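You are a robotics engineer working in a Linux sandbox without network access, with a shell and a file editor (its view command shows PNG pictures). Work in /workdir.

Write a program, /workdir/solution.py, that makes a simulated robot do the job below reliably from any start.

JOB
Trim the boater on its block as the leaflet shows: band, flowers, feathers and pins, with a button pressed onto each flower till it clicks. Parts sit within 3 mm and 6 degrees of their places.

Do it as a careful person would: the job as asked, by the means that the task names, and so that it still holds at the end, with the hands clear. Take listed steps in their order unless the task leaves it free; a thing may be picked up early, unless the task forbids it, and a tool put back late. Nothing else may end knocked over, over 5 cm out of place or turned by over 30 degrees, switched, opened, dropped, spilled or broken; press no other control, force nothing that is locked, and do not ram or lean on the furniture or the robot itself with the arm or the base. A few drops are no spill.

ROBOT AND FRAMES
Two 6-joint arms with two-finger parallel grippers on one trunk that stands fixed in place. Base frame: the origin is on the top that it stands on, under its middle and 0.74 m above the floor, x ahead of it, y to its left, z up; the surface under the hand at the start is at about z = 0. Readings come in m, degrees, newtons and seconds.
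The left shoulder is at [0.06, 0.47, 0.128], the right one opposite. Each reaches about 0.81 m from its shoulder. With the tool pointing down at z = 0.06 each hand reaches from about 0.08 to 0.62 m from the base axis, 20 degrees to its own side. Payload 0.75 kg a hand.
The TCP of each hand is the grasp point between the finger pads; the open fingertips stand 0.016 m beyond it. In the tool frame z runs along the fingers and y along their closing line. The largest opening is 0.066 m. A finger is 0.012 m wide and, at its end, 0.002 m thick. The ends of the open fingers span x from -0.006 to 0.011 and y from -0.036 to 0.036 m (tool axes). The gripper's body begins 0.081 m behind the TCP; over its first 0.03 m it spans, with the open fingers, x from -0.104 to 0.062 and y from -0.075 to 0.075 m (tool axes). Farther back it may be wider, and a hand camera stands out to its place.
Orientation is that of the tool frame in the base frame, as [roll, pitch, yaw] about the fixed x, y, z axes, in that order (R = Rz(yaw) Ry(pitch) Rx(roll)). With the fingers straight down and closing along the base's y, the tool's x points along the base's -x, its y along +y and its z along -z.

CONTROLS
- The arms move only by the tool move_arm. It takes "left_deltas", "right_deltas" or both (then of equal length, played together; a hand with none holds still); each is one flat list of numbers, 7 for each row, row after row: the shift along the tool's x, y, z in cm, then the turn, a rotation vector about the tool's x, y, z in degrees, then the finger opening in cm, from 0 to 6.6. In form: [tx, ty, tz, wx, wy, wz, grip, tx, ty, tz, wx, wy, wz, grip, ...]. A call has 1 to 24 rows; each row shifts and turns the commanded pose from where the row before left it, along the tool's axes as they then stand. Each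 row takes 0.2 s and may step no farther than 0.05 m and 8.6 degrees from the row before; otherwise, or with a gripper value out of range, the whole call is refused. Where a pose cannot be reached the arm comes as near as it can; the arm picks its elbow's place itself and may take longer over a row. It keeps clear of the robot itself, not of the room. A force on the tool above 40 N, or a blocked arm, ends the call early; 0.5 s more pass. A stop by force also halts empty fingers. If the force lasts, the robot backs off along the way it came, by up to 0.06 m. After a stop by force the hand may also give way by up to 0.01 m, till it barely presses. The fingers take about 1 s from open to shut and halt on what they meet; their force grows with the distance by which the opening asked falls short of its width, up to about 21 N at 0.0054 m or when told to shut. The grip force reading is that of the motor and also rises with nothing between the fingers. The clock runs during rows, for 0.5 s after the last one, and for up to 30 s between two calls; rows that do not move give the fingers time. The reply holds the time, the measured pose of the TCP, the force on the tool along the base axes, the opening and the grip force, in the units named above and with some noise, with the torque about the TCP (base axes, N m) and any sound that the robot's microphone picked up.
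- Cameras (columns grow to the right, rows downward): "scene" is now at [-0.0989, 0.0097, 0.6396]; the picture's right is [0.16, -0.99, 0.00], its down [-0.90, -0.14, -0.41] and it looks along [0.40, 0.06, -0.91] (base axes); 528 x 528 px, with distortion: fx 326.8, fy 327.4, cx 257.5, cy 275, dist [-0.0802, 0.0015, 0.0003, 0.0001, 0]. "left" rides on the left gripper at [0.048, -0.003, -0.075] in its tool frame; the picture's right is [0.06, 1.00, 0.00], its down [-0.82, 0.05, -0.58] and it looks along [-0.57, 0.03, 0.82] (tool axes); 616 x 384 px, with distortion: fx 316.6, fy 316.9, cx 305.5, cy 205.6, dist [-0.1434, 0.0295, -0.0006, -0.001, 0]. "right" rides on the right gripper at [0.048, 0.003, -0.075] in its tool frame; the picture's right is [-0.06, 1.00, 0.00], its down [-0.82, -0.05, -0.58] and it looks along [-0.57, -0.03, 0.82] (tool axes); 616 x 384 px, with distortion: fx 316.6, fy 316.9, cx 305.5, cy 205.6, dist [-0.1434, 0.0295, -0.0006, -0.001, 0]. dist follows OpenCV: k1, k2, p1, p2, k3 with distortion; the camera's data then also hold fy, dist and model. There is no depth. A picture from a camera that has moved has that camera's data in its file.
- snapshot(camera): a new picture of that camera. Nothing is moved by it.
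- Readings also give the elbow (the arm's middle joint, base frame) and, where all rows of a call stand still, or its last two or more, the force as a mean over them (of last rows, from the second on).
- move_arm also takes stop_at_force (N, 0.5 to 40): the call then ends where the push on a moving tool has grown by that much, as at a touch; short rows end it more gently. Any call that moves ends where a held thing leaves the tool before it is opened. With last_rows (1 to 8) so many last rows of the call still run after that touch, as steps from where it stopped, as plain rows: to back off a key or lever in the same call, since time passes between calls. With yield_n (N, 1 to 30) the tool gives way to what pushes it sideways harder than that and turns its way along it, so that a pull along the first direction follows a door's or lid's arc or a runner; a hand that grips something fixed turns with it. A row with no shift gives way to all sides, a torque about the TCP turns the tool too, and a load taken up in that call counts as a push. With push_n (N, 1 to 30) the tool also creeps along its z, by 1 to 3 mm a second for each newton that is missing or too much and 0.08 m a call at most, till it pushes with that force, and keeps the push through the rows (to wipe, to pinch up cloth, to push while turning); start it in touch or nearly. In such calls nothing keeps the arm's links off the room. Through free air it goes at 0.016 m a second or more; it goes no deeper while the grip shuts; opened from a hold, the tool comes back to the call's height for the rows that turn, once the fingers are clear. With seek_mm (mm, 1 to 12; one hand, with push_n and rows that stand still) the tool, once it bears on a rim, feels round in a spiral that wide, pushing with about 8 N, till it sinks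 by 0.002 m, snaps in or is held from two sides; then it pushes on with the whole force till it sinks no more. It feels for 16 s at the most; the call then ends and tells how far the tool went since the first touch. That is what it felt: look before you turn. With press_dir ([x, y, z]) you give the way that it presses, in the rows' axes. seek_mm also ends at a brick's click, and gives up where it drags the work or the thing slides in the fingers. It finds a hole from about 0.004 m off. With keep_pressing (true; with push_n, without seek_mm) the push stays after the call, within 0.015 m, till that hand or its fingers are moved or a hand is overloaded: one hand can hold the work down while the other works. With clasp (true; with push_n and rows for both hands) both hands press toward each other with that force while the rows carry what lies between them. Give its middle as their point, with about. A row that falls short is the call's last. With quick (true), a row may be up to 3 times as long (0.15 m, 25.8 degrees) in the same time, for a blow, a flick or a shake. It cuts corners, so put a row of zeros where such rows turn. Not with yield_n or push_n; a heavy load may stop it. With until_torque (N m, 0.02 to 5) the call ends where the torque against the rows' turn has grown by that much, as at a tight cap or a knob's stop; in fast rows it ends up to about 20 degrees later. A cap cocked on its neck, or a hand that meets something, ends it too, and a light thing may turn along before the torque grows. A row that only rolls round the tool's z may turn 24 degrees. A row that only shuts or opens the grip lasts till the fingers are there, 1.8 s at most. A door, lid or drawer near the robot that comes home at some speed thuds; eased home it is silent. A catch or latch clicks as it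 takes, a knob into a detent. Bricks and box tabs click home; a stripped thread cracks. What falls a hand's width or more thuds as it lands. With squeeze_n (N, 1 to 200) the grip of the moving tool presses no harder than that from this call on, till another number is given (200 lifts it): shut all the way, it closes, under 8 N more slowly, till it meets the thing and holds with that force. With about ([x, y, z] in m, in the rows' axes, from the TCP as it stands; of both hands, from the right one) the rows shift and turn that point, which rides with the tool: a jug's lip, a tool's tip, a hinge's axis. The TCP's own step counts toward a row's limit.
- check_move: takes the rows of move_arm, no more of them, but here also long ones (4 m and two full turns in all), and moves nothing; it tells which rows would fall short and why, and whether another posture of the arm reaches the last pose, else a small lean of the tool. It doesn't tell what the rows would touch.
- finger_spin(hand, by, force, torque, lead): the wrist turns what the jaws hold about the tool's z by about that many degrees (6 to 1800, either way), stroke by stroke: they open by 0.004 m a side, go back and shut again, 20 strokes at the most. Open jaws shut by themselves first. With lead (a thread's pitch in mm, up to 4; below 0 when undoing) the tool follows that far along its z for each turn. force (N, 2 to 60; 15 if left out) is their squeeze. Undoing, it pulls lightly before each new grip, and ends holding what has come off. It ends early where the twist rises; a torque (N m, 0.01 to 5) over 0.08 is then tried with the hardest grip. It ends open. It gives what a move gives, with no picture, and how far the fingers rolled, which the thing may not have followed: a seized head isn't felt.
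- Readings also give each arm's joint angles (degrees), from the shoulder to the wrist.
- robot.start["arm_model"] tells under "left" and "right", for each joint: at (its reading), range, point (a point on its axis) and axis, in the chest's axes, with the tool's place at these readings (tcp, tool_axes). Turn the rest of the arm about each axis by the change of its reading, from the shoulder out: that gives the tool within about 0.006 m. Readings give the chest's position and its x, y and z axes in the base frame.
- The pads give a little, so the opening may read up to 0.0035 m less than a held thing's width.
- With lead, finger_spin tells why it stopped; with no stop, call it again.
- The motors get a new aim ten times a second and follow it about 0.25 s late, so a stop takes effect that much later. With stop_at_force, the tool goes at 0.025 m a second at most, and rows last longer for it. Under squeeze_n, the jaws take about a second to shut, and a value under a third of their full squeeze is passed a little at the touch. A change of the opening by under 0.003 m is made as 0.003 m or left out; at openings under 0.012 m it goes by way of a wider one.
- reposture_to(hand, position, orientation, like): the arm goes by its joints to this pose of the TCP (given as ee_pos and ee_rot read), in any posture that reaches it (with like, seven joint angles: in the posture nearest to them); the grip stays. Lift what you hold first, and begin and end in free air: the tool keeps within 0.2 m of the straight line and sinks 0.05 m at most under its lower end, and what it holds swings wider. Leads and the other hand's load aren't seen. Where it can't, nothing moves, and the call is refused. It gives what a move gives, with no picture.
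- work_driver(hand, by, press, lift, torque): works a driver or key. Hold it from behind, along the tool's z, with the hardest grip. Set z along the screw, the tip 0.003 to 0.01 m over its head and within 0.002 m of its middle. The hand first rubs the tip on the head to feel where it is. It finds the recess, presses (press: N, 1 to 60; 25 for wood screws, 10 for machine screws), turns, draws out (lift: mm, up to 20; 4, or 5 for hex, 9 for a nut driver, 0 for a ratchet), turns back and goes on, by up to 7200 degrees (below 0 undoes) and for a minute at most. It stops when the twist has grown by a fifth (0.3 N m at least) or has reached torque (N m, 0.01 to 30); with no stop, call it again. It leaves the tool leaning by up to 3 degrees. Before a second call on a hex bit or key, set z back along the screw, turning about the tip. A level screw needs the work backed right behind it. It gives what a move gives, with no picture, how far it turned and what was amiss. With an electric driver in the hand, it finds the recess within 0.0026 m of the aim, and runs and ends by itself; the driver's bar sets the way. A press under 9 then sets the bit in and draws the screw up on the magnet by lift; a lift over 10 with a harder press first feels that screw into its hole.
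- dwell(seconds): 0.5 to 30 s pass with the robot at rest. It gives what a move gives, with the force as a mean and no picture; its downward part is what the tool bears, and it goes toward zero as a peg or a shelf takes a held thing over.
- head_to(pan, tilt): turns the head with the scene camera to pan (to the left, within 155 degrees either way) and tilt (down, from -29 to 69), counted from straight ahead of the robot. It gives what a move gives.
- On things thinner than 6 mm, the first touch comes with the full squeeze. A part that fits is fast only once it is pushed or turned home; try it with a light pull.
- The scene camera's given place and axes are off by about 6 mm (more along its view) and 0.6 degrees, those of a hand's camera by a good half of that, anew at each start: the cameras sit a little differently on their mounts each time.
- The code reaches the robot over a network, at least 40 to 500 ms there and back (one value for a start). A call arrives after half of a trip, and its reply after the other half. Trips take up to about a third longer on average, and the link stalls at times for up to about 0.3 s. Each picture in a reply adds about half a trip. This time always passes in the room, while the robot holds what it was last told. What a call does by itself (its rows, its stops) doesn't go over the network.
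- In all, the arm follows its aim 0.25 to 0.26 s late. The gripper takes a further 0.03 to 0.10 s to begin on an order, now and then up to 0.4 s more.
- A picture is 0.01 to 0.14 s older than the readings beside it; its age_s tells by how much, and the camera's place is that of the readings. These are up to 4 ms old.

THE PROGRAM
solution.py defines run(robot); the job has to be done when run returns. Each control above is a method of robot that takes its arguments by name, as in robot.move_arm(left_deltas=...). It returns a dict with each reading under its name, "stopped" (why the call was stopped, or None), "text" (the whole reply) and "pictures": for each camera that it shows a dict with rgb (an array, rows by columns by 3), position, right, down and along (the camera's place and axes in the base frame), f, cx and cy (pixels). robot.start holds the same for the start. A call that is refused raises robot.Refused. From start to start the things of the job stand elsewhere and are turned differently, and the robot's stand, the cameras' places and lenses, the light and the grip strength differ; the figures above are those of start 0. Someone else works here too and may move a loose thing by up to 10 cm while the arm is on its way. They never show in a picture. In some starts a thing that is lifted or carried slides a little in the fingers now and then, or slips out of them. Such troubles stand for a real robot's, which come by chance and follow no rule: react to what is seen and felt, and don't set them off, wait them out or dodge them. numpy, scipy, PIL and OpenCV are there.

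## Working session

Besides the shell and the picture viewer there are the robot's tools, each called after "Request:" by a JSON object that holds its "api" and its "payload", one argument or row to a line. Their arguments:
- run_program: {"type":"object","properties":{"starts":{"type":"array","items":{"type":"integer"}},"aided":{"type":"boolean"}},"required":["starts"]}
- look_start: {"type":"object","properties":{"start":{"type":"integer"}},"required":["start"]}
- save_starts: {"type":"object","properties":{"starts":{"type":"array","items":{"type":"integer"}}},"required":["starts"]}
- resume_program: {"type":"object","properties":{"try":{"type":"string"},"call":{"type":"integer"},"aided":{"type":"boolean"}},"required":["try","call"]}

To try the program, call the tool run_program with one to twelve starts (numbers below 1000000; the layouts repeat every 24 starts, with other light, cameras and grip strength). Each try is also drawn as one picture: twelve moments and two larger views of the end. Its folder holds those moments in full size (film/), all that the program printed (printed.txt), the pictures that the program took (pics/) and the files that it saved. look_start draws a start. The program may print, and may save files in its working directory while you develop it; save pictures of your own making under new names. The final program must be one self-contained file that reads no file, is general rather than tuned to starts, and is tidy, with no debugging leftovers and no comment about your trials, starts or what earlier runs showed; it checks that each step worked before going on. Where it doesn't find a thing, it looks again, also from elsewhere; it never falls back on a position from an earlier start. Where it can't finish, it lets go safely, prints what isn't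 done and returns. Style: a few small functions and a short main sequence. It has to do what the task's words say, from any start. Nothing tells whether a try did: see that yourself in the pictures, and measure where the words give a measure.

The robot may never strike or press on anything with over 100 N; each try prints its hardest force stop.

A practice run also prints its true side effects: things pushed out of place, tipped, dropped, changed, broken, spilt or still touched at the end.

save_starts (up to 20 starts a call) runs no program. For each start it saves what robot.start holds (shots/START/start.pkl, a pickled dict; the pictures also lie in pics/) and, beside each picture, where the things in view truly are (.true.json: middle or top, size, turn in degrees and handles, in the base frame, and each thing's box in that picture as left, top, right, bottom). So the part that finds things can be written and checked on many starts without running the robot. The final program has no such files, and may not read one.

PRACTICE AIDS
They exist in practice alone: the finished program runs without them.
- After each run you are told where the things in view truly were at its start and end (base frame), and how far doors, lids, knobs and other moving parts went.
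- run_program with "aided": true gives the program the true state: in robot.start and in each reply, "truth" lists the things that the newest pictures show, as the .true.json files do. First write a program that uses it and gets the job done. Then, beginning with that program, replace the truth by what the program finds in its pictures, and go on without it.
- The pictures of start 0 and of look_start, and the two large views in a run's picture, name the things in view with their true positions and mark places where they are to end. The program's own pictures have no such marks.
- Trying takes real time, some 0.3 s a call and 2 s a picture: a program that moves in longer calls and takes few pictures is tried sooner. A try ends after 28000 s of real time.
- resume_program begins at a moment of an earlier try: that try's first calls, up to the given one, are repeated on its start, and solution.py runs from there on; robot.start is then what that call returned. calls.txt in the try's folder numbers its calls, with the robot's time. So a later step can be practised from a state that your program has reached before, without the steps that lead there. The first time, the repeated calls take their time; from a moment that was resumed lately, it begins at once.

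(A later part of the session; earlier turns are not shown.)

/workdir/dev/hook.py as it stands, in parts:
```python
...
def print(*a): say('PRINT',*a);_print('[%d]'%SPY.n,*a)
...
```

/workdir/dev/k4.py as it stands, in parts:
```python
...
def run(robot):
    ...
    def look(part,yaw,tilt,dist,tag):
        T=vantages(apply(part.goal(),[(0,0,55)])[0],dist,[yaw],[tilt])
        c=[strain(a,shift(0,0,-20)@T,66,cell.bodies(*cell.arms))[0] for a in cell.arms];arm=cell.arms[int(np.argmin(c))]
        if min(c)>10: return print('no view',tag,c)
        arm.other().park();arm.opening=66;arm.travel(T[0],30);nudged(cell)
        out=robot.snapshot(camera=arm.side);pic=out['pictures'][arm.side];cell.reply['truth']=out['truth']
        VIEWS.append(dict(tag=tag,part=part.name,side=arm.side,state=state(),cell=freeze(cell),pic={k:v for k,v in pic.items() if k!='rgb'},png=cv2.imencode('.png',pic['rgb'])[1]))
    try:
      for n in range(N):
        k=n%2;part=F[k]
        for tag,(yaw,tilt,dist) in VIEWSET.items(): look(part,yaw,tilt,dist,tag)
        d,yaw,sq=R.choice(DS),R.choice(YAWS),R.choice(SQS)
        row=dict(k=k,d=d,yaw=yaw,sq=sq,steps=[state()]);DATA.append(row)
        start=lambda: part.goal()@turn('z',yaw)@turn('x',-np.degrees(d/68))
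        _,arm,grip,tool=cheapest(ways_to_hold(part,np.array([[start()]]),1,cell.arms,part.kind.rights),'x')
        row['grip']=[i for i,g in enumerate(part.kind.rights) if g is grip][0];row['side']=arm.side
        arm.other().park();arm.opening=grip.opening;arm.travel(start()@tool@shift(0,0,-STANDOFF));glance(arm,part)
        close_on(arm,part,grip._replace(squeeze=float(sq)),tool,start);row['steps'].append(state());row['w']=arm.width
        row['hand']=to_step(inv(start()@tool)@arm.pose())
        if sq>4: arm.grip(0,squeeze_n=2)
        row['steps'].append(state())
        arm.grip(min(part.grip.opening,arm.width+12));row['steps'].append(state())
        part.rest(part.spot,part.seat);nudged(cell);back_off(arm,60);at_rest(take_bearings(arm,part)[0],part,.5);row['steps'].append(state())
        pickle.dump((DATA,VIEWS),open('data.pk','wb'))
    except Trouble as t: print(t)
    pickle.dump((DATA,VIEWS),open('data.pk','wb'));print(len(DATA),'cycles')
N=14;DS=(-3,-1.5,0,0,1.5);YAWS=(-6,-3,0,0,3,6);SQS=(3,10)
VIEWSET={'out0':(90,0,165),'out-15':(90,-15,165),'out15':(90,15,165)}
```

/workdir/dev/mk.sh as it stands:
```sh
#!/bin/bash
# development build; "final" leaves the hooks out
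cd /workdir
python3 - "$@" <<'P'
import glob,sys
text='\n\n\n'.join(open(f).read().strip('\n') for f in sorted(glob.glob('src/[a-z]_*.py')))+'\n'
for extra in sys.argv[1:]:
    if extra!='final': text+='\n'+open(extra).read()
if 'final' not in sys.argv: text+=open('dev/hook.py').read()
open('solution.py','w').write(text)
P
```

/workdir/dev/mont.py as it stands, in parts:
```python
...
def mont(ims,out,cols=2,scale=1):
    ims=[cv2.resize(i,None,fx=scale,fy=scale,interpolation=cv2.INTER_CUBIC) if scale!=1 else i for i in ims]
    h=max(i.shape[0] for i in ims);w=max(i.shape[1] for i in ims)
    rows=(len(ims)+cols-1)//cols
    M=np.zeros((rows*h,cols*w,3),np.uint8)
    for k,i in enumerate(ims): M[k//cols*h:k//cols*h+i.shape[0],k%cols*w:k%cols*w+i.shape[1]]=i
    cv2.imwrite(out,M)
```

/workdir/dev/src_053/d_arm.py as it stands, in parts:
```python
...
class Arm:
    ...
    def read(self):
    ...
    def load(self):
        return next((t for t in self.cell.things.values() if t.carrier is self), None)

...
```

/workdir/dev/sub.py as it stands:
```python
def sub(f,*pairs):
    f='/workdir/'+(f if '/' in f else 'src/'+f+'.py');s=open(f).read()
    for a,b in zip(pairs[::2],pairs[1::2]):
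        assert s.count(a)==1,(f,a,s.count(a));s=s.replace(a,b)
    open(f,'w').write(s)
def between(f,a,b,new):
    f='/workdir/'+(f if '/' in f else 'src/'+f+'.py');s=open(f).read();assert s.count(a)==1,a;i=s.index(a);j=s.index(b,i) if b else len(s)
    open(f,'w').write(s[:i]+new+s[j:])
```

```bash
cd /workdir && ls runs/054_start342/pics/*.png | sed 's/.*pics.//; s/.png//' | tr '\n' ' '; echo; sed -n '25,130p' runs/054_start342/calls.txt | cut -c1-60 | awk '{printf "%s %s %s %s| ", $1,$2,$3,$4}' | cut -c1-2500; cat src/f_strays.py
```

```text
000_left 000_right 000_scene 006_scene 009_right 011_right 014_right 020_left 023_left 026_left 029_scene 032_left 036_scene 039_left 042_left 044_left 054_left 057_left 063_left 067_left 070_left 076_left 078_left 082_scene 084_scene 086_scene 088_scene 092_right 098_left 101_left 103_left 105_left 114_left 118_left 122_left 125_left 131_left 136_left 140_left 142_left 152_left 154_left 158_left 162_left 173_left 178_left 181_left 187_left 189_left 191_left 202_left 211_left 215_scene 217_scene 219_left 224_left 226_left 242_right 243_right 251_right 252_right 260_right 261_right 269_right 270_right 277_right 278_right 286_right 287_right 295_right 296_right 303_right 304_right 
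25 82.5 s snapshot| 26 91.6 s move_arm| 27 91.7 s snapshot| 28 96.6 s move_arm| 29 96.8 s snapshot| 30 99.8 s move_arm| 31 99.9 s snapshot| 32 101.7 s move_arm| 33 103.0 s move_arm| 34 104.5 s move_arm| 35 106.0 s move_arm| 36 108.1 s move_arm| 37 109.5 s move_arm| 38 111.6 s move_arm| 39 111.7 s snapshot| 40 116.8 s move_arm| 41 117.1 s snapshot| 42 118.9 s move_arm| 43 120.5 s move_arm| 44 122.0 s move_arm| 45 123.6 s move_arm| 46 123.8 s snapshot| 47 125.6 s move_arm| 48 127.1 s move_arm| 49 128.4 s move_arm| 50 128.6 s snapshot| 51 130.2 s move_arm| 52 130.4 s snapshot| 53 132.6 s move_arm| 54 134.6 s move_arm| 55 135.9 s move_arm| 56 137.8 s move_arm| 57 138.0 s snapshot| 58 141.7 s move_arm| 59 141.8 s snapshot| 60 146.3 s move_arm| 61 151.4 s move_arm| 62 151.6 s snapshot| 63 158.2 s head_to| 64 158.4 s snapshot| 65 165.1 s head_to| 66 165.3 s snapshot| 67 171.2 s head_to| 68 171.4 s snapshot| 69 182.2 s move_arm| 70 184.3 s move_arm| 71 184.6 s snapshot| 72 192.6 s move_arm| 73 194.5 s move_arm| 74 200.0 s move_arm| 75 201.1 s move_arm| 76 201.4 s snapshot| 77 205.2 s move_arm| 78 205.4 s snapshot| 79 209.6 s move_arm| 80 209.8 s snapshot| 81 212.6 s move_arm| 82 212.8 s snapshot| 83 214.5 s move_arm| 84 215.8 s move_arm| 85 217.3 s move_arm| 86 218.8 s move_arm| 87 220.9 s move_arm| 88 222.2 s move_arm| 89 224.3 s move_arm| 90 224.5 s snapshot| 91 231.8 s move_arm| 92 233.2 s move_arm| 93 233.4 s snapshot| 94 235.2 s move_arm| 95 236.7 s move_arm| 96 238.2 s move_arm| 97 238.4 s snapshot| 98 240.2 s move_arm| 99 241.7 s move_arm| 100 241.9 s snapshot| 101 243.9 s move_arm| 102 245.3 s move_arm| 103 246.6 s move_arm| 104 247.9 s move_arm| 105 248.1 s snapshot| 106 250.1 s move_arm| 107 252.0 s move_arm| 108 253.4 s move_arm| 109 255.2 s move_arm| 110 255.4 s snapshot|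 111 261.5 s move_arm| 112 262.9 s move_arm| 113 263.1 s snapshot| 114 266.0 s move_arm| 115 266.2 s snapshot| 116 268.0 s move_arm| 117 269.3 s move_arm| 118 270.8 s move_arm| 119 272.4 s move_arm| 120 273.7 s move_arm| 121 275.8 s move_arm| 122 277.1 s move_arm| 123 279.3 s move_arm| 124 279.5 s snapshot| 125 283.9 s move_arm| 126 284.1 s snapshot| 127 286.0 s move_arm| 128 287.5 s move_arm| 129 289.1 s move_arm| 130 289.2 s snapshot| 
# ---------------------------------------------------------------- parts that lie anyhow

def find_patch(views, part, near, heights, least):
    """The point at which the views agree best on a part's patch of colour, the nearer to `near` the better."""
    surveys, radius, point = [Survey(part.cell, view) for view in views], part.kind.patch.radius, None
    images = [survey.patch(part) for survey in surveys]
    inside, around = stencils(ring(0, radius), ring(radius + 6, radius + 14), radius + 14)[0]
    doubts = sum(norm(GROUND - doubt[:2], axis=-1) < radius + 10 for doubt in part.cell.doubts)
    weight = IN_REACH * 0.4 ** doubts / (1 + (norm(GROUND - near[:2], axis=-1) / 150) ** 2)
    bodies, filler = part.cell.bodies(*part.cell.arms, part), np.ones((1 + radius // 5 * 2,) * 2)
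    for height in heights:
        plan = np.mean([cv2.morphologyEx(survey.plan(image, height), cv2.MORPH_CLOSE, filler)
                        for survey, image in zip(surveys, images)], 0)
        score = weight * cv2.filter2D(plan ** 2, -1, inside / inside.sum() - around / around.sum())
        best = np.r_[GROUND.reshape(-1, 2)[score.argmax()], height]
        if score.max() > least and (len(views) == 1 or gaps_to(bodies, best + [(0, 0, 0), (0, 0, 5)]).min() > -3):
            least, point = score.max(), best
    return point


def edges_at(view, part, T):
    relative = inv(view.pose()) @ T
    return outline(view, part.look(place(inv(relative))), relative)


def promise(views, part, T, reach):
    """How well a part's outlines meet the edges in the views if it is moved a little from T, and where to."""
    total, count = 0, 1
    for view in views:
        edges = edges_at(view, part, T)
        if len(edges.points) > 7:
            pixels, score = best_shift(view, edges, np.eye(2) * reach ** 2)
            T = shift(*view.pose()[:3, :2] @ (pixels / view.focus * edges.points[:, 2].mean())) @ T
            total, count = total + score * len(edges.points), count + len(edges.points)
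    return total / np.sqrt(count), T


def support(views, part, T, tilting):
    """Fit a part to the views from the pose T; return how well they bear that out, the share found and the pose."""
    part.put(T, (3, 3, 3, tilting, tilting, 10))
    shares = []
    for view in views * 2:
        part.belief.loosen(part.name, (1, 1, 1, 0, 0, 0))
        shares.append(part.cell.see(view, part, 0.4))
    shares = np.array(shares[len(views):])
    bodies = part.cell.bodies(*part.cell.arms, part)
    outlines = [np.reshape(edges_at(view, part, part.pose()).points, (-1, 3)) for view in views]
    counts = np.array([np.sum(~hides(bodies, *seen)) for seen in zip(views, outlines)]) * (shares > 0)
    share = shares @ counts / (counts.sum() + 1)
    return (share - 0.4) * np.sqrt(counts.sum()) * (1 if tilting > 1 else 1.12), share, part.pose()


def recognise(views, part, point):
    """The best support for a part whose patch is about at that point. All attitudes are tried, at random
    and then more finely. It must rest on something; in doubt, it stands upright."""
    def merit(trial):
        cloud = apply(trial[-1], part.cloud)
        gap = min(gaps_to(bodies, cloud).min(), cloud[:, 2].min())
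        astray = norm(part.mark(trial[-1]) - point) / (radius + 10)
        return trial[0] / (1 + astray ** 2 + (gap / (20 if gap > 0 else 10)) ** 2)

    def likeliest(poses, count, reach=0):
        trials = [promise(views, part, T, reach + 2 + radius / 8) for T in poses]
        return [T for _, T in sorted(trials, key=merit, reverse=True)[:count]]

    there, bodies = shift(*point), part.cell.bodies(*part.cell.arms, part)
    middle, radius = shift(*part.kind.patch.middle), part.kind.patch.radius
    tilts = np.degrees(np.arccos(rng.uniform(np.cos(np.radians(part.kind.tilt)), 1, 400)))
    anyhow = turn('z', rng.uniform(0, 360, 400)) @ turn('y', tilts) @ turn('z', rng.uniform(0, 360, 400))
    poses = likeliest(there @ anyhow @ inv(middle), 10)
    finer = [T @ middle @ from_step(np.r_[0, 0, 0, rng.normal(0, 8, 3)]) @ inv(middle) for T in poses * 12]
    level = there @ turn('z', np.arange(0, part.kind.period or 1, 6)) @ inv(middle)
    guesses = [(T, 12) for T in poses[:5] + likeliest(finer, 5)] + [(T, 0.1) for T in likeliest(level, 2, 5)]
    best = max((support(views, part, *guess) for guess in guesses), key=merit)
    return merit(best), *best[1:]


def sift_band(views, band, near, count=2000):
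    """Likely poses of the band, each with its score: random poses that lean on something near where it
    was are sifted, ever more finely, for how much of the wall falls on navy and of the bow on red."""
    def colours(view, image, points):
        pixels = view.project(apply(poses, points)).astype(np.float32)
        return cv2.remap(image, pixels, None, cv2.INTER_LINEAR, borderValue=(0.25, 0.25)).mean(1)

    images = []
    for search in [Survey(band.cell, view) for view in views]:
        free = search.free(*HAT_SOLIDS, *EASEL_SOLIDS)[..., None]
        images.append(np.where(free, np.dstack([search.ribbon(), search.like('red')]), 0.25))
    for _ in range(4):
        lean, tilt = rng.uniform(0, 360, count), rng.uniform(0, band.kind.tilt, count)
        poses = turn('z', lean) @ turn('y', tilt) @ turn('z', rng.normal(heading(near), 25, count) - lean)
        poses[:, :3, 3] = np.c_[rng.normal(near[:2, 3], 40, (count, 2)), rng.uniform(0, 80, count)]
        for spread in 10 * 0.8 ** np.arange(9):
            score = 0
            for view, image in zip(views, images):
                image = cv2.GaussianBlur(image, None, 0.5 + spread / 2 * view.focus[0] / norm(place(view.pose() - near)))
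                score = score + colours(view, image, WALL)[:, 0] + 0.3 * colours(view, image, KNOT)[:, 1]
            score *= (poses[:, 2, 2] > 0.7) & (abs(apply(poses, WALL)[..., 2].min(1) - 18) < 21)
            best, steps = poses[np.argsort(-score)[:count // 10]], rng.normal(0, spread, (6, count))
            poses = np.repeat(best, 10, 0) @ turn('x', steps[3] / 2) @ turn('y', steps[4] / 2) @ turn('z', steps[5])
            poses[:, :3, 3] += steps[:3].T / 1.5
        yield score.max() / len(views), best[0]


def trace(view, part):
    """Put a part that has gone astray roughly where one view shows it, if that is near where it was lost."""
    found = part.pose() if part.located() else None
    part.forget()
    if part.shape is BAND:
        score, T = max(sift_band([view], part, part.lost), key=itemgetter(0))
        found = T if score > 0.33 and found is None else found
    else:
        point = find_patch([view], part, part.mark(part.lost), [BRIM_TOP], 0.1)
        if point is not None:
            ray = np.vstack([view.on_plane(view.project([point]), height) for height in range(110, 0, -5)])
            met = np.minimum(gaps_to(part.cell.bodies(*part.cell.arms), ray), ray[:, 2]) < 6
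            found = shift(*ray[met.argmax()] - part.mark(part.lost)) @ part.lost
    if found is not None:
        part.put(found, (5, 5, 5, 5, 5, 5))


def identify(views, part, T):
    """How a part lies near T, by several views: the share of its outlines that shows, and its pose."""
    if part.shape is BAND:
        return max((support(views, part, guess, 6) for _, guess in sift_band(views, part, T)), key=itemgetter(0))[1:]
    point, best = find_patch(views, part, part.mark(T), range(5, 130, 5), 0.04), (0, 0, T)
    for spread in (0, 5, 5):
        if point is not None and best[1] < 0.8:
            best = max(best, recognise(views, part, rng.normal(point, spread)), key=itemgetter(0))
    return best[1:]
```

View /workdir/runs/054_start342/film.png

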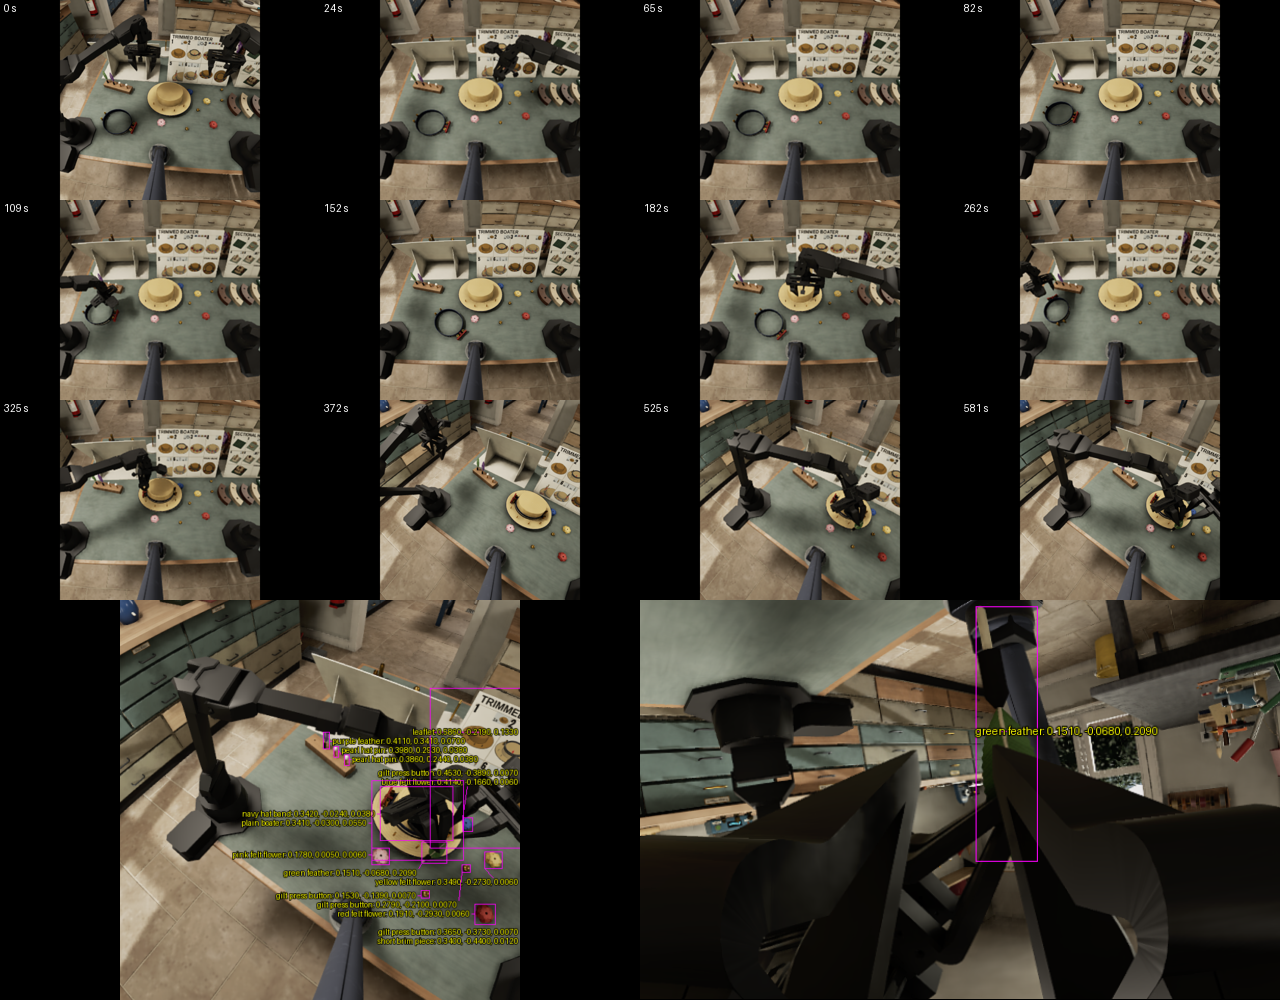

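```bash
cd /workdir && cat src/e_survey.py | sed -n '1,135p'; python3 - <<'E'
import cv2,sys,numpy as np
sys.path.append('dev')
from mont import mont
ims=[]
for n in '076_left 078_left 082_scene 092_right 098_left 101_left 224_left 226_left 242_right'.split():
    im=cv2.imread(f'runs/054_start342/pics/{n}.png')
    if 'scene' in n: im=cv2.resize(im[150:400,60:461],(616,384))
    im=cv2.resize(im,None,fx=.75,fy=.75,interpolation=cv2.INTER_AREA);cv2.putText(im,n,(3,14),0,.5,(0,255,255),1);ims.append(im)
mont(ims,'pics/a.png',3)
E
```

```text
# ---------------------------------------------------------------- finding things

PITCH = 2.0
GROUND = np.stack(np.meshgrid(np.arange(-80, 680, PITCH), np.arange(-800, 800, PITCH), indexing='ij'), -1)
IN_REACH = ((abs(np.hypot(GROUND[..., 0] - 60, abs(GROUND[..., 1]) - 470) - 395) < 285)
            & (GROUND[..., 0] > -20) & (abs(GROUND[..., 1]) < 560))
# Hue (an angle in the plane of red and blue over green), its leeway and saturation, counted from the table's colour.
HUES = {'red': (-2, 20, 0.35), 'yellow': (-74, 30, 0.13), 'pink': (35, 30, 0.1), 'blue': (114, 22, 0.3),
        'green': (-117, 22, 0.15), 'purple': (56, 22, 0.25), 'gilt': (-62, 22, 0.3), 'straw': (-70, 35, 0.1),
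        'wood': (-37, 22, 0.18), 'navy': (100, 28, 0.28)}
PALE = ('yellow', 'pink', 'straw', 'wood')      # colours that sunlight may bleach


def stencils(inside, around, reach, yaws=(0,)):
    """For each yaw, two masks in the plan's grid, from conditions on x and y."""
    x, y = np.meshgrid(*[np.arange(-reach, reach + 1, PITCH)] * 2, indexing='ij')
    turned = {yaw: np.tensordot(turn('z', -yaw)[:2, :2], [x, y], 1) for yaw in yaws}
    return {yaw: [rule(*xy).astype(np.float32) for rule in (inside, around)] for yaw, xy in turned.items()}


def ring(a, b):
    return lambda x, y: (a <= np.hypot(x, y)) & (np.hypot(x, y) <= b)


def frame(inner, outer):
    return lambda x, y: ((abs(x) >= inner[0]) | (abs(y) >= inner[1])) & (abs(x) <= outer[0]) & (abs(y) <= outer[1])


def standing(across, yaw):
    """The spread of a thing that stands on the table."""
    return across, across, 0.2, 0.1, 0.1, yaw


class Survey:
    """Searches one picture for the things on the table, by their colours in a plan view."""

    def __init__(self, cell, view):
        self.cell, self.view = cell, view
        logs = np.log(view.rgb + 12)
        self.tones = np.dstack([logs[..., 0] - logs[..., 1], logs[..., 2] - logs[..., 1], logs.mean(-1)])
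        self.bleached = np.clip((view.rgb.min(-1) - 225) / 15, 0, 1)
        near = (abs(GROUND - (220, 0)) < (200, 420)).all(-1) & (self.plan(self.free() - self.bleached, 0) > 0.9)
        self.tones -= np.median(self.plan(self.tones, 0)[near] if near.any() else self.tones.reshape(-1, 3), 0)

    def plan(self, image, height):
        pixels = self.view.project(np.pad(GROUND, ((0, 0), (0, 0), (0, 1)), constant_values=height))
        return cv2.remap(image.astype(np.float32), pixels.astype(np.float32), None, cv2.INTER_LINEAR)

    def free(self, *clear):
        """The pixels that show nothing which is already known, but for the things and solids that count as clear."""
        mask, back = np.ones(self.view.rgb.shape[:2], np.float32), inv(self.view.pose())
        clouds = [apply(back @ T, s.points) for T, pieces in self.cell.bodies(self.view.camera, *clear)
                  for s in pieces if s not in clear]
        for cloud in [c[c[:, 2] > 10] for c in clouds if norm(c, axis=1).min() > 140] + list(self.view.covers):
            if len(cloud):
                cv2.fillConvexPoly(mask, cv2.convexHull(self.view.pixels(cloud).round().astype(np.int32)), 0)
        return mask

    def occupied(self):
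        """The places in the plan where something that is already known stands."""
        mask = np.zeros(GROUND.shape[:2], np.float32)
        for T, pieces in self.cell.bodies(*self.cell.arms):
            for cloud in [apply(T, s.points) for s in pieces if apply(T, s.points)[:, 2].min() < 3]:
                cv2.fillConvexPoly(mask, cv2.convexHull(((cloud[:, :2] - GROUND[0, 0]) / PITCH)[:, ::-1].astype(np.int32)), 1)
        return mask

    def like(self, colour, if_bleached=0.6):
        hue, leeway, saturation = HUES[colour]
        off = wrap(np.degrees(np.arctan2(self.tones[..., 1], self.tones[..., 0])) - hue)
        likeness = np.clip(2 * norm(self.tones[..., :2], axis=-1) / saturation - 1, 0, 1) * np.exp(-(off / leeway) ** 4)
        return np.maximum(likeness, if_bleached * self.bleached * (colour in PALE))

    def dark(self):
        return np.clip(-self.tones[..., 2] / 0.5 - 1, 0, 1)

    def ribbon(self):
        return np.maximum(self.like('navy'), 0.5 * self.dark())

    def share(self, image, points):
        pixels = self.view.project(points).astype(np.float32)
        found, shown = (cv2.remap(layer.astype(np.float32), pixels[None], None, cv2.INTER_LINEAR).sum()
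                        for layer in (image, np.ones_like(image)))
        return found / max(shown, 1)

    def spot(self, image, height, masks, least, within=IN_REACH):
        """The pose on the table at which a stencil's inside stands out most from its surround, if it
        does so by `least`. Up to half of it may be hidden."""
        free = self.plan(self.free(), height)
        image, best = self.plan(image, height) * free, None
        doubts = sum(norm(GROUND - point[:2], axis=-1) < 25 for point in self.cell.doubts)
        occupied = self.occupied()
        for yaw, pair in masks.items():
            inside, around = (cv2.filter2D(image, -1, mask, borderType=cv2.BORDER_CONSTANT)
                              / np.maximum(cv2.filter2D(free, -1, mask), mask.sum() / 2) for mask in pair)
            vacant = cv2.filter2D(occupied, -1, pair[0]) < 0.2 * pair[0].sum()
            score = (inside - around - (0.1 if self.view.camera else 0.4) * doubts) * within * vacant
            if score.max() > least:
                least, best = score.max(), shift(*GROUND.reshape(-1, 2)[score.argmax()]) @ turn('z', yaw)
        return best

    def settle(self, thing, guesses, sigma, least):
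        if self.cell.match(self.view, thing, guesses, sigma, least) < least:
            thing.forget()

    def hat(self, thing):
        T = self.spot(self.like('straw'), BRIM_TOP, stencils(ring(0, 122), ring(138, 160), 160), 0.3)
        if T is not None:
            self.settle(thing, [T], standing(10, 3), 0.5)

    def easel(self, thing):
        """An easel close behind the hat: its white front edge, whether it shows its print or its back,
        then its outline along that edge."""
        def support(T):
            edges = outline(self.view, EASEL, inv(self.view.pose()) @ T)
            if not len(edges.points) or any(abs(T[1, 3] - y) < EASEL_WIDTH - 10 for y in taken):
                return -np.inf
            at, low = self.view.pixels(edges.points)[None], apply(self.view.pose(), edges.points)[:, 2] < 10
            score = edge_scores(self.view, at, edges.normals * 2, np.where(low[:, None, None], BRIGHT, ANY))
            return ((score - 0.3) * cv2.remap(free, at.astype(np.float32), None, cv2.INTER_NEAREST)).sum()

        free = self.free()
        taken = [t.pose()[1, 3] for t in self.cell.things.values() if t.shape is EASEL and t.located()]
        behind = abs(GROUND[..., 0] - self.cell['hat'].pose()[0, 3] - 140) < 70
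        behind &= (abs(GROUND[..., 1:] - taken) > EASEL_WIDTH - 40).all(-1)
        brighter = cv2.filter2D(self.tones[..., 2], -1, np.array([[1], [1], [0], [-1], [-1]]) / 2)
        line = stencils(frame((0, 0), (2, 210)), frame((8, 210), (8, 230)), 230, np.arange(-6, 7, 1.5))
        T = self.spot(np.clip(brighter / 0.2, 0, 1), 2, line, 0.4, behind)
        if T is not None:
            ink = cv2.morphologyEx(self.tones[..., 2], cv2.MORPH_BLACKHAT, np.ones((5, 5))) > 0.15
            face = apply(T @ turn('y', 30), block((0, 0), (-150, 150), (20, 170), 5))
            printed = self.share(ink * free, face) > 0.08 * self.share(free * (1 - self.bleached), face)
            way = np.eye(4) if printed else shift(EASEL_DEPTH) @ turn('z', 180)
            T = max((T @ shift(0, y) @ way for y in range(-180, 181, 4)), key=support)
            self.cell.match(self.view, thing, [T], standing(5, 1.5))
```

View /workdir/pics/a.png

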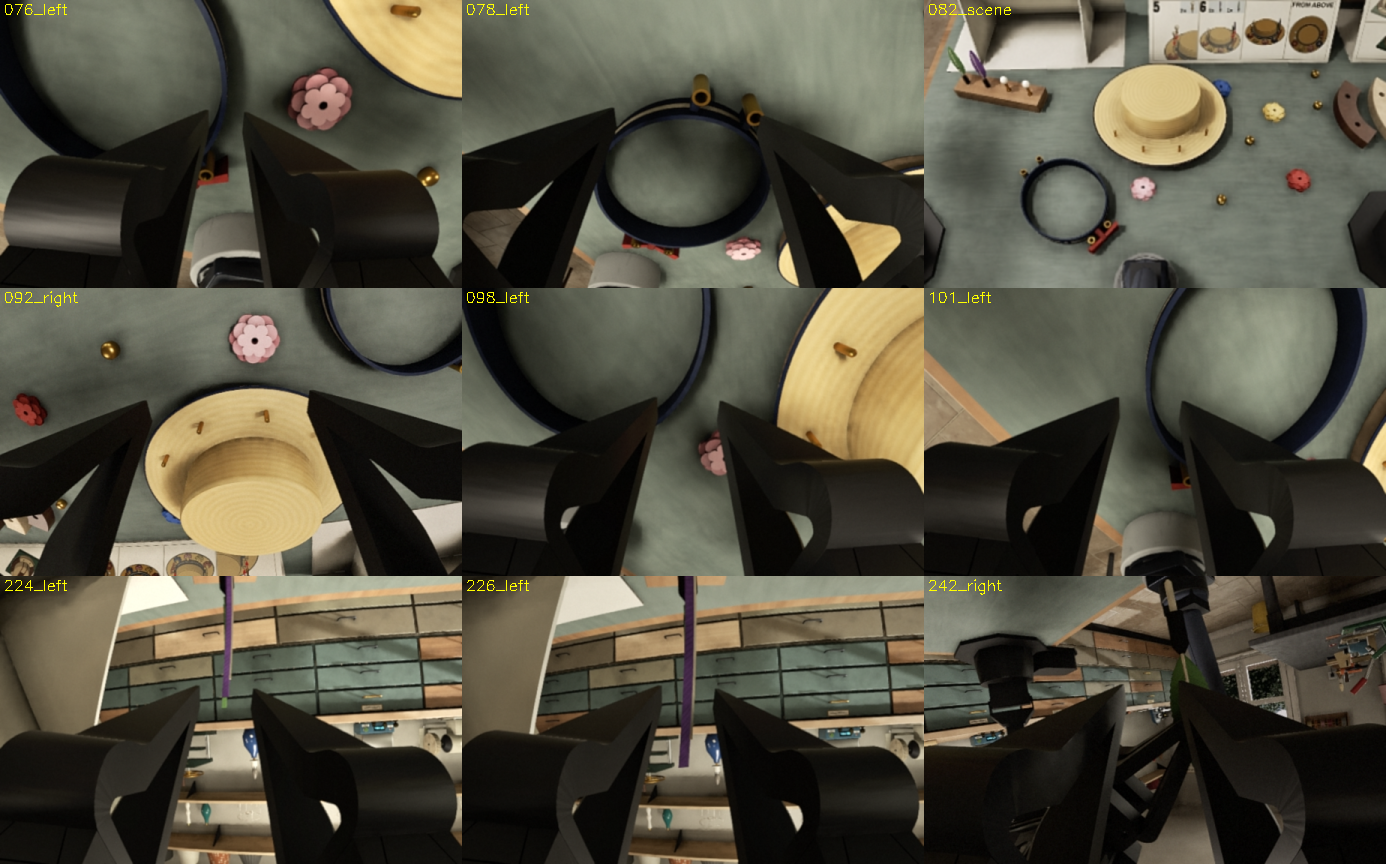

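```bash
cd /workdir && sed -n '136,195p' src/e_survey.py; tail -8 runs/054_start322/calls.txt; python3 - <<'E'
import pickle,numpy as np
np.set_printoptions(precision=1,suppress=True,linewidth=170)
for s in (322,326,311):
    D,V=pickle.load(open(f'/workdir/runs/054_start{s}/data.pk','rb'));print(s,len(V))
    for r in D: print(r['k'],r['d'],r['yaw'],r['sq'],r.get('grip'),r.get('side'),r.get('hand'),*['%.0f/%.0f'%tuple(x[r['k'],3:]) for x in r['steps']])
E
```

```text
    def holder(self, thing):
        oblong = stencils(frame((0, 0), (100, 30)), frame((110, 44), (124, 58)), 138, range(0, 180, 10))
        within = IN_REACH
        if self.cell['purple feather'].carrier is thing:
            purple = cv2.blur(self.plan(self.like('purple'), HOLDER_TOP + 60), (5, 5)) > 0.5
            within = within & (cv2.dilate(purple.astype(np.uint8), np.ones((41, 41))) > 0)
        T = self.spot(self.like('wood'), HOLDER_TOP / 2, oblong, 0.3, within)
        if T is not None:
            def plumes(H):
                return sum(self.share(self.like(name.split()[0]), apply(H @ shift(x, 0, HOLDER_TOP), block(
                    (-12, 12), (3, 3), (45, 85), 4))) for name, x in HOLES.items() if 'feather' in name)
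            self.settle(thing, max(T, T @ turn('z', 180), key=plumes) @ turn('z', (-5, 0, 5)), standing(5, 4), 0.4)

    def band(self, thing):
        hoop = stencils(ring(72, 88), lambda x, y: ring(40, 60)(x, y) | ring(100, 110)(x, y), 110)
        T = self.spot(self.ribbon(), BAND_TOP / 2, hoop, 0.2)
        if T is not None:
            red = self.like('red')
            T = max((T @ turn('z', yaw) for yaw in range(0, 360, 5)),
                    key=lambda B: self.share(red, apply(B, block((88, 110), (-36, 36), (12, 24), 4))))
            self.settle(thing, [T @ turn('z', yaw) for yaw in (-8, 0, 8)], standing(5, 6), 0.4)

    def flower(self, thing):
        T = self.spot(self.like(thing.name.split()[0]), 7, stencils(ring(0, 19), ring(27, 35), 36), 0.45)
        if T is not None:
            self.cell.match(self.view, thing, [T @ turn('z', yaw) for yaw in (0, 20, 40)], standing(3, 15))

    def button(self, thing):
        T = self.spot(self.like('gilt'), 7, stencils(ring(0, 8), ring(14, 20), 20), 0.55)
        if T is not None:
            self.settle(thing, [T], standing(4, 0.1), 0.7 if self.view.camera else 0)

    def patch(self, part):
        """The pixels that may show a part's patch of colour, also in front of things of other colours. What
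        is coloured like the straw must stand out from it, and be crisper than a shadow."""
        colour, band = part.colour, self.cell['band']
        others = [t for t in self.cell.things.values() if isinstance(t, Part) and t is not band
                  and abs(wrap(HUES[t.colour][0] - HUES[colour][0])) > 30]
        free = self.free(*HAT_SOLIDS[:3], *band.solids[:1 if colour in ('red', 'yellow', 'gilt') else 3], *others)
        image, straw = self.like(colour, 0) * free, self.free(*HAT_SOLIDS[:3]) > self.free()
        if colour in ('yellow', 'gilt') and straw.any():
            blur = partial(cv2.GaussianBlur, ksize=None)
            detail = abs(blur(self.tones[..., 2], sigmaX=0.8) - blur(self.tones[..., 2], sigmaX=2))
            apart = norm(self.tones[..., :2] - np.median(self.tones[straw][:, :2], 0), axis=-1)
            clearly = np.clip(apart / 0.08 - 0.3, 0, 1) * np.clip(blur(detail, sigmaX=2) / 0.025 - 0.6, 0, 1)
            inner = cv2.erode(blur(image, sigmaX=0.8), np.ones((7, 7) if self.view.camera else (3, 3)))
            image = np.where(free > self.free(), inner * clearly, image)
        return image * (1 - 0.7 * self.dark() * (colour == 'blue'))

    def room(self):
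        """For each place in the plan, the distance to the nearest unknown thing."""
        strange = self.plan((norm(self.tones[..., :2], axis=-1) > 0.12) * self.free(), 12) > 0.5
        strange = cv2.morphologyEx(strange.astype(np.uint8), cv2.MORPH_OPEN, np.ones((7, 7)))
        return PITCH * cv2.distanceTransform(1 - strange, cv2.DIST_L2, 3)


def clutter_gaps(cell, points):
    """Distance from points to the unknown things on the table, which are taken to be low."""
    i, j = np.moveaxis(np.clip((points[..., :2] - GROUND[0, 0]) / PITCH, 0, np.subtract(cell.room.shape, 1)), -1, 0)
    return np.hypot(cell.room[i.astype(int), j.astype(int)], np.maximum(points[..., 2] - 25, 0))
213 467.4 s move_arm
214 469.3 s move_arm
215 469.6 s snapshot
216 472.5 s move_arm
217 475.6 s move_arm
218 478.6 s move_arm
219 480.5 s move_arm
220 480.8 s snapshot
322 4
0 1.5 6 10 0 right [-1.2 -1.3 -0.1  0.1 -0.2  0.2] 5/0 5/1 5/1 6/4 5/5
326 22
0 -3.0 -6 10 0 right [-0.5 -0.5  2.3 -0.2  0.   0.1] 4/0 -20/3 -19/3 -18/0 -9/5
1 0.0 0 10 0 right [ 0.6  0.2  2.8  0.1  0.4 -0.3] -1/0 -6/1 -6/1 -5/0 -5/0
0 1.5 6 3 0 right [ 0.1 -0.9  1.   0.5 -0.5  0.4] -7/5 0/2 0/2 1/0 1/0
1 0.0 3 10 0 right [ 0.7 -0.3  3.8  0.3  0.4 -0.3] -3/5 1/2 0/2 0/0 0/0
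0 0.0 -6 3 0 right [ 0.1 -0.   1.1  0.1  0.1  0.1] 1/0 -7/1 -7/1 -7/0 -7/0
1 0.0 3 10 0 right [-0.3 -1.4  2.4  0.1 -0.1  0.4] 0/0 1/0 1/0 2/0 2/0
0 0.0 -6 3 0 right [-0.4  0.2 -0.4 -0.5  0.5  0.2] -7/0 -6/1 -6/1 -6/0 -6/0
311 18
0 1.5 3 3 0 right [-0.2 -0.7  1.7  0.2 -0.2  0.3] 3/5 -5/1 -5/1 -5/0 -5/0
1 -3.0 -6 10 0 right [ 0.2 -0.9  2.2  0.4  0.5 -0.3] 12/5 -3/3 -4/3 -3/1 -3/0
0 -3.0 -3 3 4 right [-0.9  0.3  0.3  0.1  0.2 -0.2] 12/0 -3/2 -3/2 -3/0 -3/0
1 -1.5 -6 3 0 right [-1.3 -0.3  1.1 -0.1  0.  -0. ] -3/0 -6/1 -6/1 -6/0 -6/0
0 -3.0 0 3 4 right [ 0.4 -0.3  2.7  0.3 -0.1  0. ] -3/0 -2/2 -2/2 -1/1 -1/0
1 0.0 6 3 0 right None -36/5
```

```bash
cd /workdir && python3 - <<'E'
exec(open('dev/sub.py').read())
sub('dev/k4.py',"VIEWSET={'out0':(90,0,165),'out-15':(90,-15,165),'out15':(90,15,165)}","VIEWSET={'out0':(90,0,195),'out-15':(90,-15,200),'out15':(90,15,195)}",
"""    try:
      for n in range(N):
        k=n%2;part=F[k]""","""    for n in range(N):
      try:
        k=n%2;part=F[k]""","""    except Trouble as t: print(t)
""","""      except Trouble as t: print(n,t)
""")
E
dev/mk.sh dev/k4.py && python3 -c "import solution"
```

```text
(no output)
```

Request:
{"api": "run_program", "payload": {
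  "starts": [342,326,311,322],
  "aided": true
}}

```text
start 342: the program ran to its end; ended at 417 s after 187 calls; force stops 0; side effects: ht feather0 is still touched; picture: runs/055_start342/film.png
truly, at the start (base frame, m): navy hat band middle [0.154, 0.247, 0.013], turned -105.0 degrees; green feather middle [0.423, 0.39, 0.07], turned -104.0 degrees; pearl hat pin middle [0.398, 0.293, 0.038], turned -104.0 degrees; purple feather middle [0.412, 0.341, 0.07], turned -104.0 degrees; pearl hat pin middle [0.386, 0.244, 0.038], turned -104.0 degrees; red felt flower middle [0.191, -0.293, 0.006], turned 3.0 degrees; yellow felt flower middle [0.349, -0.273, 0.006], turned -50.0 degrees; pink felt flower middle [0.178, 0.005, 0.006], turned -106.0 degrees; blue felt flower middle [0.414, -0.166, 0.006], turned -84.0 degrees; gilt press button middle [0.153, -0.139, 0.007], turned -160.0 degrees; gilt press button middle [0.453, -0.389, 0.007], turned -32.0 degrees; gilt press button middle [0.279, -0.21, 0.007], turned -179.0 degrees; gilt press button middle [0.365, -0.373, 0.007], turned 104.0 degrees; plain boater middle [0.342, -0.03, 0.055], turned -90.0 degrees; leaflet middle [0.586, -0.219, 0.133], turned -90.0 degrees; short brim piece middle [0.34, -0.44, 0.012], turned 90.0 degrees
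truly, at the end (base frame, m): navy hat band middle [0.342, -0.033, 0.038], turned -90.0 degrees; green feather middle [0.187, 0.484, 0.227], turned -179.0 degrees; pearl hat pin middle [0.398, 0.293, 0.038], turned -104.0 degrees; purple feather middle [0.411, 0.341, 0.07], turned -104.0 degrees; pearl hat pin middle [0.386, 0.244, 0.038], turned -104.0 degrees; red felt flower middle [0.191, -0.293, 0.006], turned 3.0 degrees; yellow felt flower middle [0.349, -0.273, 0.006], turned -50.0 degrees; pink felt flower middle [0.178, 0.005, 0.006], turned -106.0 degrees; blue felt flower middle [0.414, -0.166, 0.006], turned -84.0 degrees; gilt press button middle [0.153, -0.139, 0.007], turned -160.0 degrees; gilt press button middle [0.453, -0.389, 0.007], turned -32.0 degrees; gilt press button middle [0.279, -0.21, 0.007], turned -179.0 degrees; gilt press button middle [0.365, -0.373, 0.007], turned 104.0 degrees; long brim piece middle [0.34, -0.52, 0.012], turned 0.0 degrees; short brim piece middle [0.34, -0.44, 0.012], turned 90.0 degrees; short brim piece middle [0.34, -0.6, 0.012], turned 90.0 degrees
[125] the right hand does not see the green feather; trying again
[133] the right hand does not see the green feather; trying again
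[141] the right hand does not see the green feather; trying again
[149] the right hand does not see the green feather; trying again
[157] the right hand does not see the green feather; trying again
[165] the right hand does not see the green feather; trying again
[173] the right hand does not see the green feather; trying again
[181] the right hand does not see the green feather; trying again
[181] FAILED green feather
[187] hat yaw 0 | bba 0,1,0 y0 t0 | gfe -136,607,134 y-179 t29 BAD
[187] calls 187 pictures 49 time 416.8 cpu 46 MB 590

start 326: the program ran to its end; ended at 868 s after 508 calls; force stops 0; side effects: none; picture: runs/055_start326/film.png
truly, at the start (base frame, m): navy hat band middle [0.206, 0.282, 0.013], turned -21.0 degrees; green feather middle [0.38, 0.431, 0.07], turned -72.0 degrees; pearl hat pin middle [0.409, 0.335, 0.038], turned -72.0 degrees; purple feather middle [0.395, 0.383, 0.07], turned -72.0 degrees; pearl hat pin middle [0.425, 0.288, 0.038], turned -72.0 degrees; red felt flower middle [0.156, -0.123, 0.006], turned 66.0 degrees; yellow felt flower middle [0.196, -0.299, 0.006], turned 30.0 degrees; pink felt flower middle [0.309, -0.203, 0.006], turned 117.0 degrees; blue felt flower middle [0.307, -0.313, 0.006], turned 110.0 degrees; gilt press button middle [0.393, -0.152, 0.007], turned 35.0 degrees; gilt press button middle [0.384, -0.25, 0.007], turned 62.0 degrees; gilt press button middle [0.226, -0.196, 0.007], turned -20.0 degrees; gilt press button middle [0.401, -0.205, 0.007], turned -169.0 degrees; plain boater middle [0.342, 0.02, 0.055], turned -90.0 degrees; leaflet middle [0.59, -0.183, 0.133], turned -91.0 degrees; short brim piece middle [0.34, -0.39, 0.012], turned 90.0 degrees
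truly, at the end (base frame, m): navy hat band middle [0.343, 0.015, 0.038], turned -85.0 degrees; green feather middle [0.332, -0.075, 0.093], turned -2.0 degrees; pearl hat pin middle [0.409, 0.336, 0.038], turned -72.0 degrees; purple feather middle [0.37, -0.071, 0.093], turned 4.0 degrees; pearl hat pin middle [0.424, 0.288, 0.038], turned -72.0 degrees; red felt flower middle [0.156, -0.123, 0.006], turned 66.0 degrees; yellow felt flower middle [0.196, -0.299, 0.006], turned 30.0 degrees; pink felt flower middle [0.309, -0.203, 0.006], turned 117.0 degrees; blue felt flower middle [0.307, -0.313, 0.006], turned 110.0 degrees; gilt press button middle [0.393, -0.152, 0.007], turned 35.0 degrees; gilt press button middle [0.384, -0.25, 0.007], turned 62.0 degrees; gilt press button middle [0.226, -0.196, 0.007], turned -20.0 degrees; gilt press button middle [0.401, -0.205, 0.007], turned -169.0 degrees; long brim piece middle [0.34, -0.47, 0.012], turned 0.0 degrees; short brim piece middle [0.34, -0.55, 0.012], turned 90.0 degrees; short brim piece middle [0.34, -0.39, 0.012], turned 90.0 degrees
[241] no view out-15 [np.float64(inf), np.float64(inf)]
[282] no view out-15 [np.float64(inf), np.float64(inf)]
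[323] no view out-15 [np.float64(inf), np.float64(inf)]
[363] no view out-15 [np.float64(inf), np.float64(inf)]
[403] no view out-15 [np.float64(inf), np.float64(inf)]
[447] no view out-15 [np.float64(inf), np.float64(inf)]
[490] no view out-15 [np.float64(inf), np.float64(inf)]
[505] 14 cycles
[508] hat yaw 2 | bba 1,-1,0 y3 t0 | gfe 6,-1,0 y-4 t0 BAD | pfe 6,1,0 y2 t0 BAD
[508] calls 508 pictures 89 time 867.4 cpu 61 MB 659

start 311: the program ran to its end; ended at 1025 s after 507 calls; force stops 0; side effects: none; picture: runs/055_start311/film.png
truly, at the start (base frame, m): navy hat band middle [0.149, 0.288, 0.013], turned -141.0 degrees; green feather middle [0.379, 0.316, 0.07], turned -88.0 degrees; pearl hat pin middle [0.381, 0.216, 0.038], turned -88.0 degrees; purple feather middle [0.381, 0.266, 0.07], turned -88.0 degrees; pearl hat pin middle [0.383, 0.166, 0.038], turned -88.0 degrees; red felt flower middle [0.09, -0.173, 0.006], turned 86.0 degrees; yellow felt flower middle [0.367, -0.267, 0.006], turned -63.0 degrees; pink felt flower middle [0.389, -0.362, 0.006], turned -158.0 degrees; blue felt flower middle [0.193, -0.227, 0.006], turned -44.0 degrees; gilt press button middle [0.091, 0.042, 0.007], turned -12.0 degrees; gilt press button middle [0.266, -0.187, 0.007], turned 145.0 degrees; gilt press button middle [0.051, -0.283, 0.007], turned 18.0 degrees; gilt press button middle [0.368, -0.193, 0.007], turned 78.0 degrees; plain boater middle [0.292, -0.03, 0.055], turned -90.0 degrees; feather holder middle [0.38, 0.241, 0.014], turned -88.0 degrees; leaflet middle [0.542, -0.19, 0.133], turned -88.0 degrees
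truly, at the end (base frame, m): navy hat band middle [0.292, -0.035, 0.038], turned -87.0 degrees; green feather middle [0.278, -0.124, 0.093], turned 3.0 degrees; pearl hat pin middle [0.38, 0.216, 0.038], turned -87.0 degrees; purple feather middle [0.316, -0.122, 0.093], turned 3.0 degrees; pearl hat pin middle [0.383, 0.166, 0.038], turned -87.0 degrees; red felt flower middle [0.09, -0.173, 0.006], turned 86.0 degrees; yellow felt flower middle [0.367, -0.267, 0.006], turned -63.0 degrees; pink felt flower middle [0.389, -0.362, 0.006], turned -158.0 degrees; blue felt flower middle [0.193, -0.227, 0.006], turned -44.0 degrees; gilt press button middle [0.091, 0.042, 0.007], turned -12.0 degrees; gilt press button middle [0.266, -0.187, 0.007], turned 145.0 degrees; gilt press button middle [0.051, -0.283, 0.007], turned 18.0 degrees; gilt press button middle [0.368, -0.193, 0.007], turned 78.0 degrees; long brim piece middle [0.29, -0.52, 0.012], turned 0.0 degrees; short brim piece middle [0.29, -0.44, 0.012], turned 90.0 degrees; short brim piece middle [0.29, -0.6, 0.012], turned 90.0 degrees
[505] 14 cycles
[507] hat yaw 3 | bba -0,-1,0 y0 t0 | gfe 0,-0,0 y0 t0 | pfe 0,-0,0 y0 t0
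[507] calls 507 pictures 85 time 1024.4 cpu 60 MB 233

start 322: the program ran to its end; ended at 839 s after 285 calls; force stops 0; side effects: none; picture: runs/055_start322/film.png
truly, at the start (base frame, m): navy hat band middle [0.308, 0.282, 0.013], turned 93.0 degrees; green feather middle [0.432, 0.385, 0.07], turned -90.0 degrees; pearl hat pin middle [0.43, 0.285, 0.038], turned -90.0 degrees; purple feather middle [0.432, 0.335, 0.07], turned -90.0 degrees; pearl hat pin middle [0.43, 0.235, 0.038], turned -90.0 degrees; red felt flower middle [0.167, -0.116, 0.006], turned 0.0 degrees; yellow felt flower middle [0.199, -0.275, 0.006], turned -161.0 degrees; pink felt flower middle [0.431, -0.189, 0.006], turned 13.0 degrees; blue felt flower middle [0.404, -0.279, 0.006], turned -47.0 degrees; gilt press button middle [0.248, -0.213, 0.007], turned 77.0 degrees; gilt press button middle [0.41, -0.126, 0.007], turned -71.0 degrees; gilt press button middle [0.296, -0.25, 0.007], turned 126.0 degrees; gilt press button middle [0.066, -0.047, 0.007], turned -31.0 degrees; plain boater middle [0.342, 0.02, 0.055], turned -90.0 degrees; feather holder middle [0.43, 0.31, 0.014], turned -90.0 degrees; leaflet middle [0.597, -0.131, 0.133], turned -89.0 degrees
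truly, at the end (base frame, m): navy hat band middle [0.341, 0.016, 0.038], turned -94.0 degrees; green feather middle [0.315, -0.067, 0.093], turned 30.0 degrees; pearl hat pin middle [0.43, 0.285, 0.038], turned -90.0 degrees; purple feather middle [0.431, 0.335, 0.07], turned -90.0 degrees; pearl hat pin middle [0.43, 0.235, 0.038], turned -90.0 degrees; red felt flower middle [0.167, -0.116, 0.006], turned 0.0 degrees; yellow felt flower middle [0.199, -0.275, 0.006], turned -161.0 degrees; pink felt flower middle [0.431, -0.189, 0.006], turned 13.0 degrees; blue felt flower middle [0.404, -0.279, 0.006], turned -47.0 degrees; gilt press button middle [0.248, -0.213, 0.007], turned 77.0 degrees; gilt press button middle [0.41, -0.126, 0.007], turned -71.0 degrees; gilt press button middle [0.296, -0.25, 0.007], turned 126.0 degrees; gilt press button middle [0.066, -0.047, 0.007], turned -31.0 degrees; long brim piece middle [0.34, -0.47, 0.012], turned 0.0 degrees; short brim piece middle [0.34, -0.55, 0.012], turned 90.0 degrees; short brim piece middle [0.34, -0.39, 0.012], turned 90.0 degrees
[145] the green feather is not where it was; trying again
[157] the green feather is not where it was; trying again
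[171] the green feather is not where it was; trying again
[187] the green feather is not where it was; trying again
[214] the green feather is not where it was; trying again
[236] the green feather is not where it was; trying again
[259] the green feather is not where it was; trying again
[282] the green feather is not where it was; trying again
[282] FAILED green feather
[285] hat yaw 0 | bba 0,0,0 y-4 t0 | gfe -7,6,0 y30 t5 BAD
[285] calls 285 pictures 77 time 838.2 cpu 482 MB 236
```

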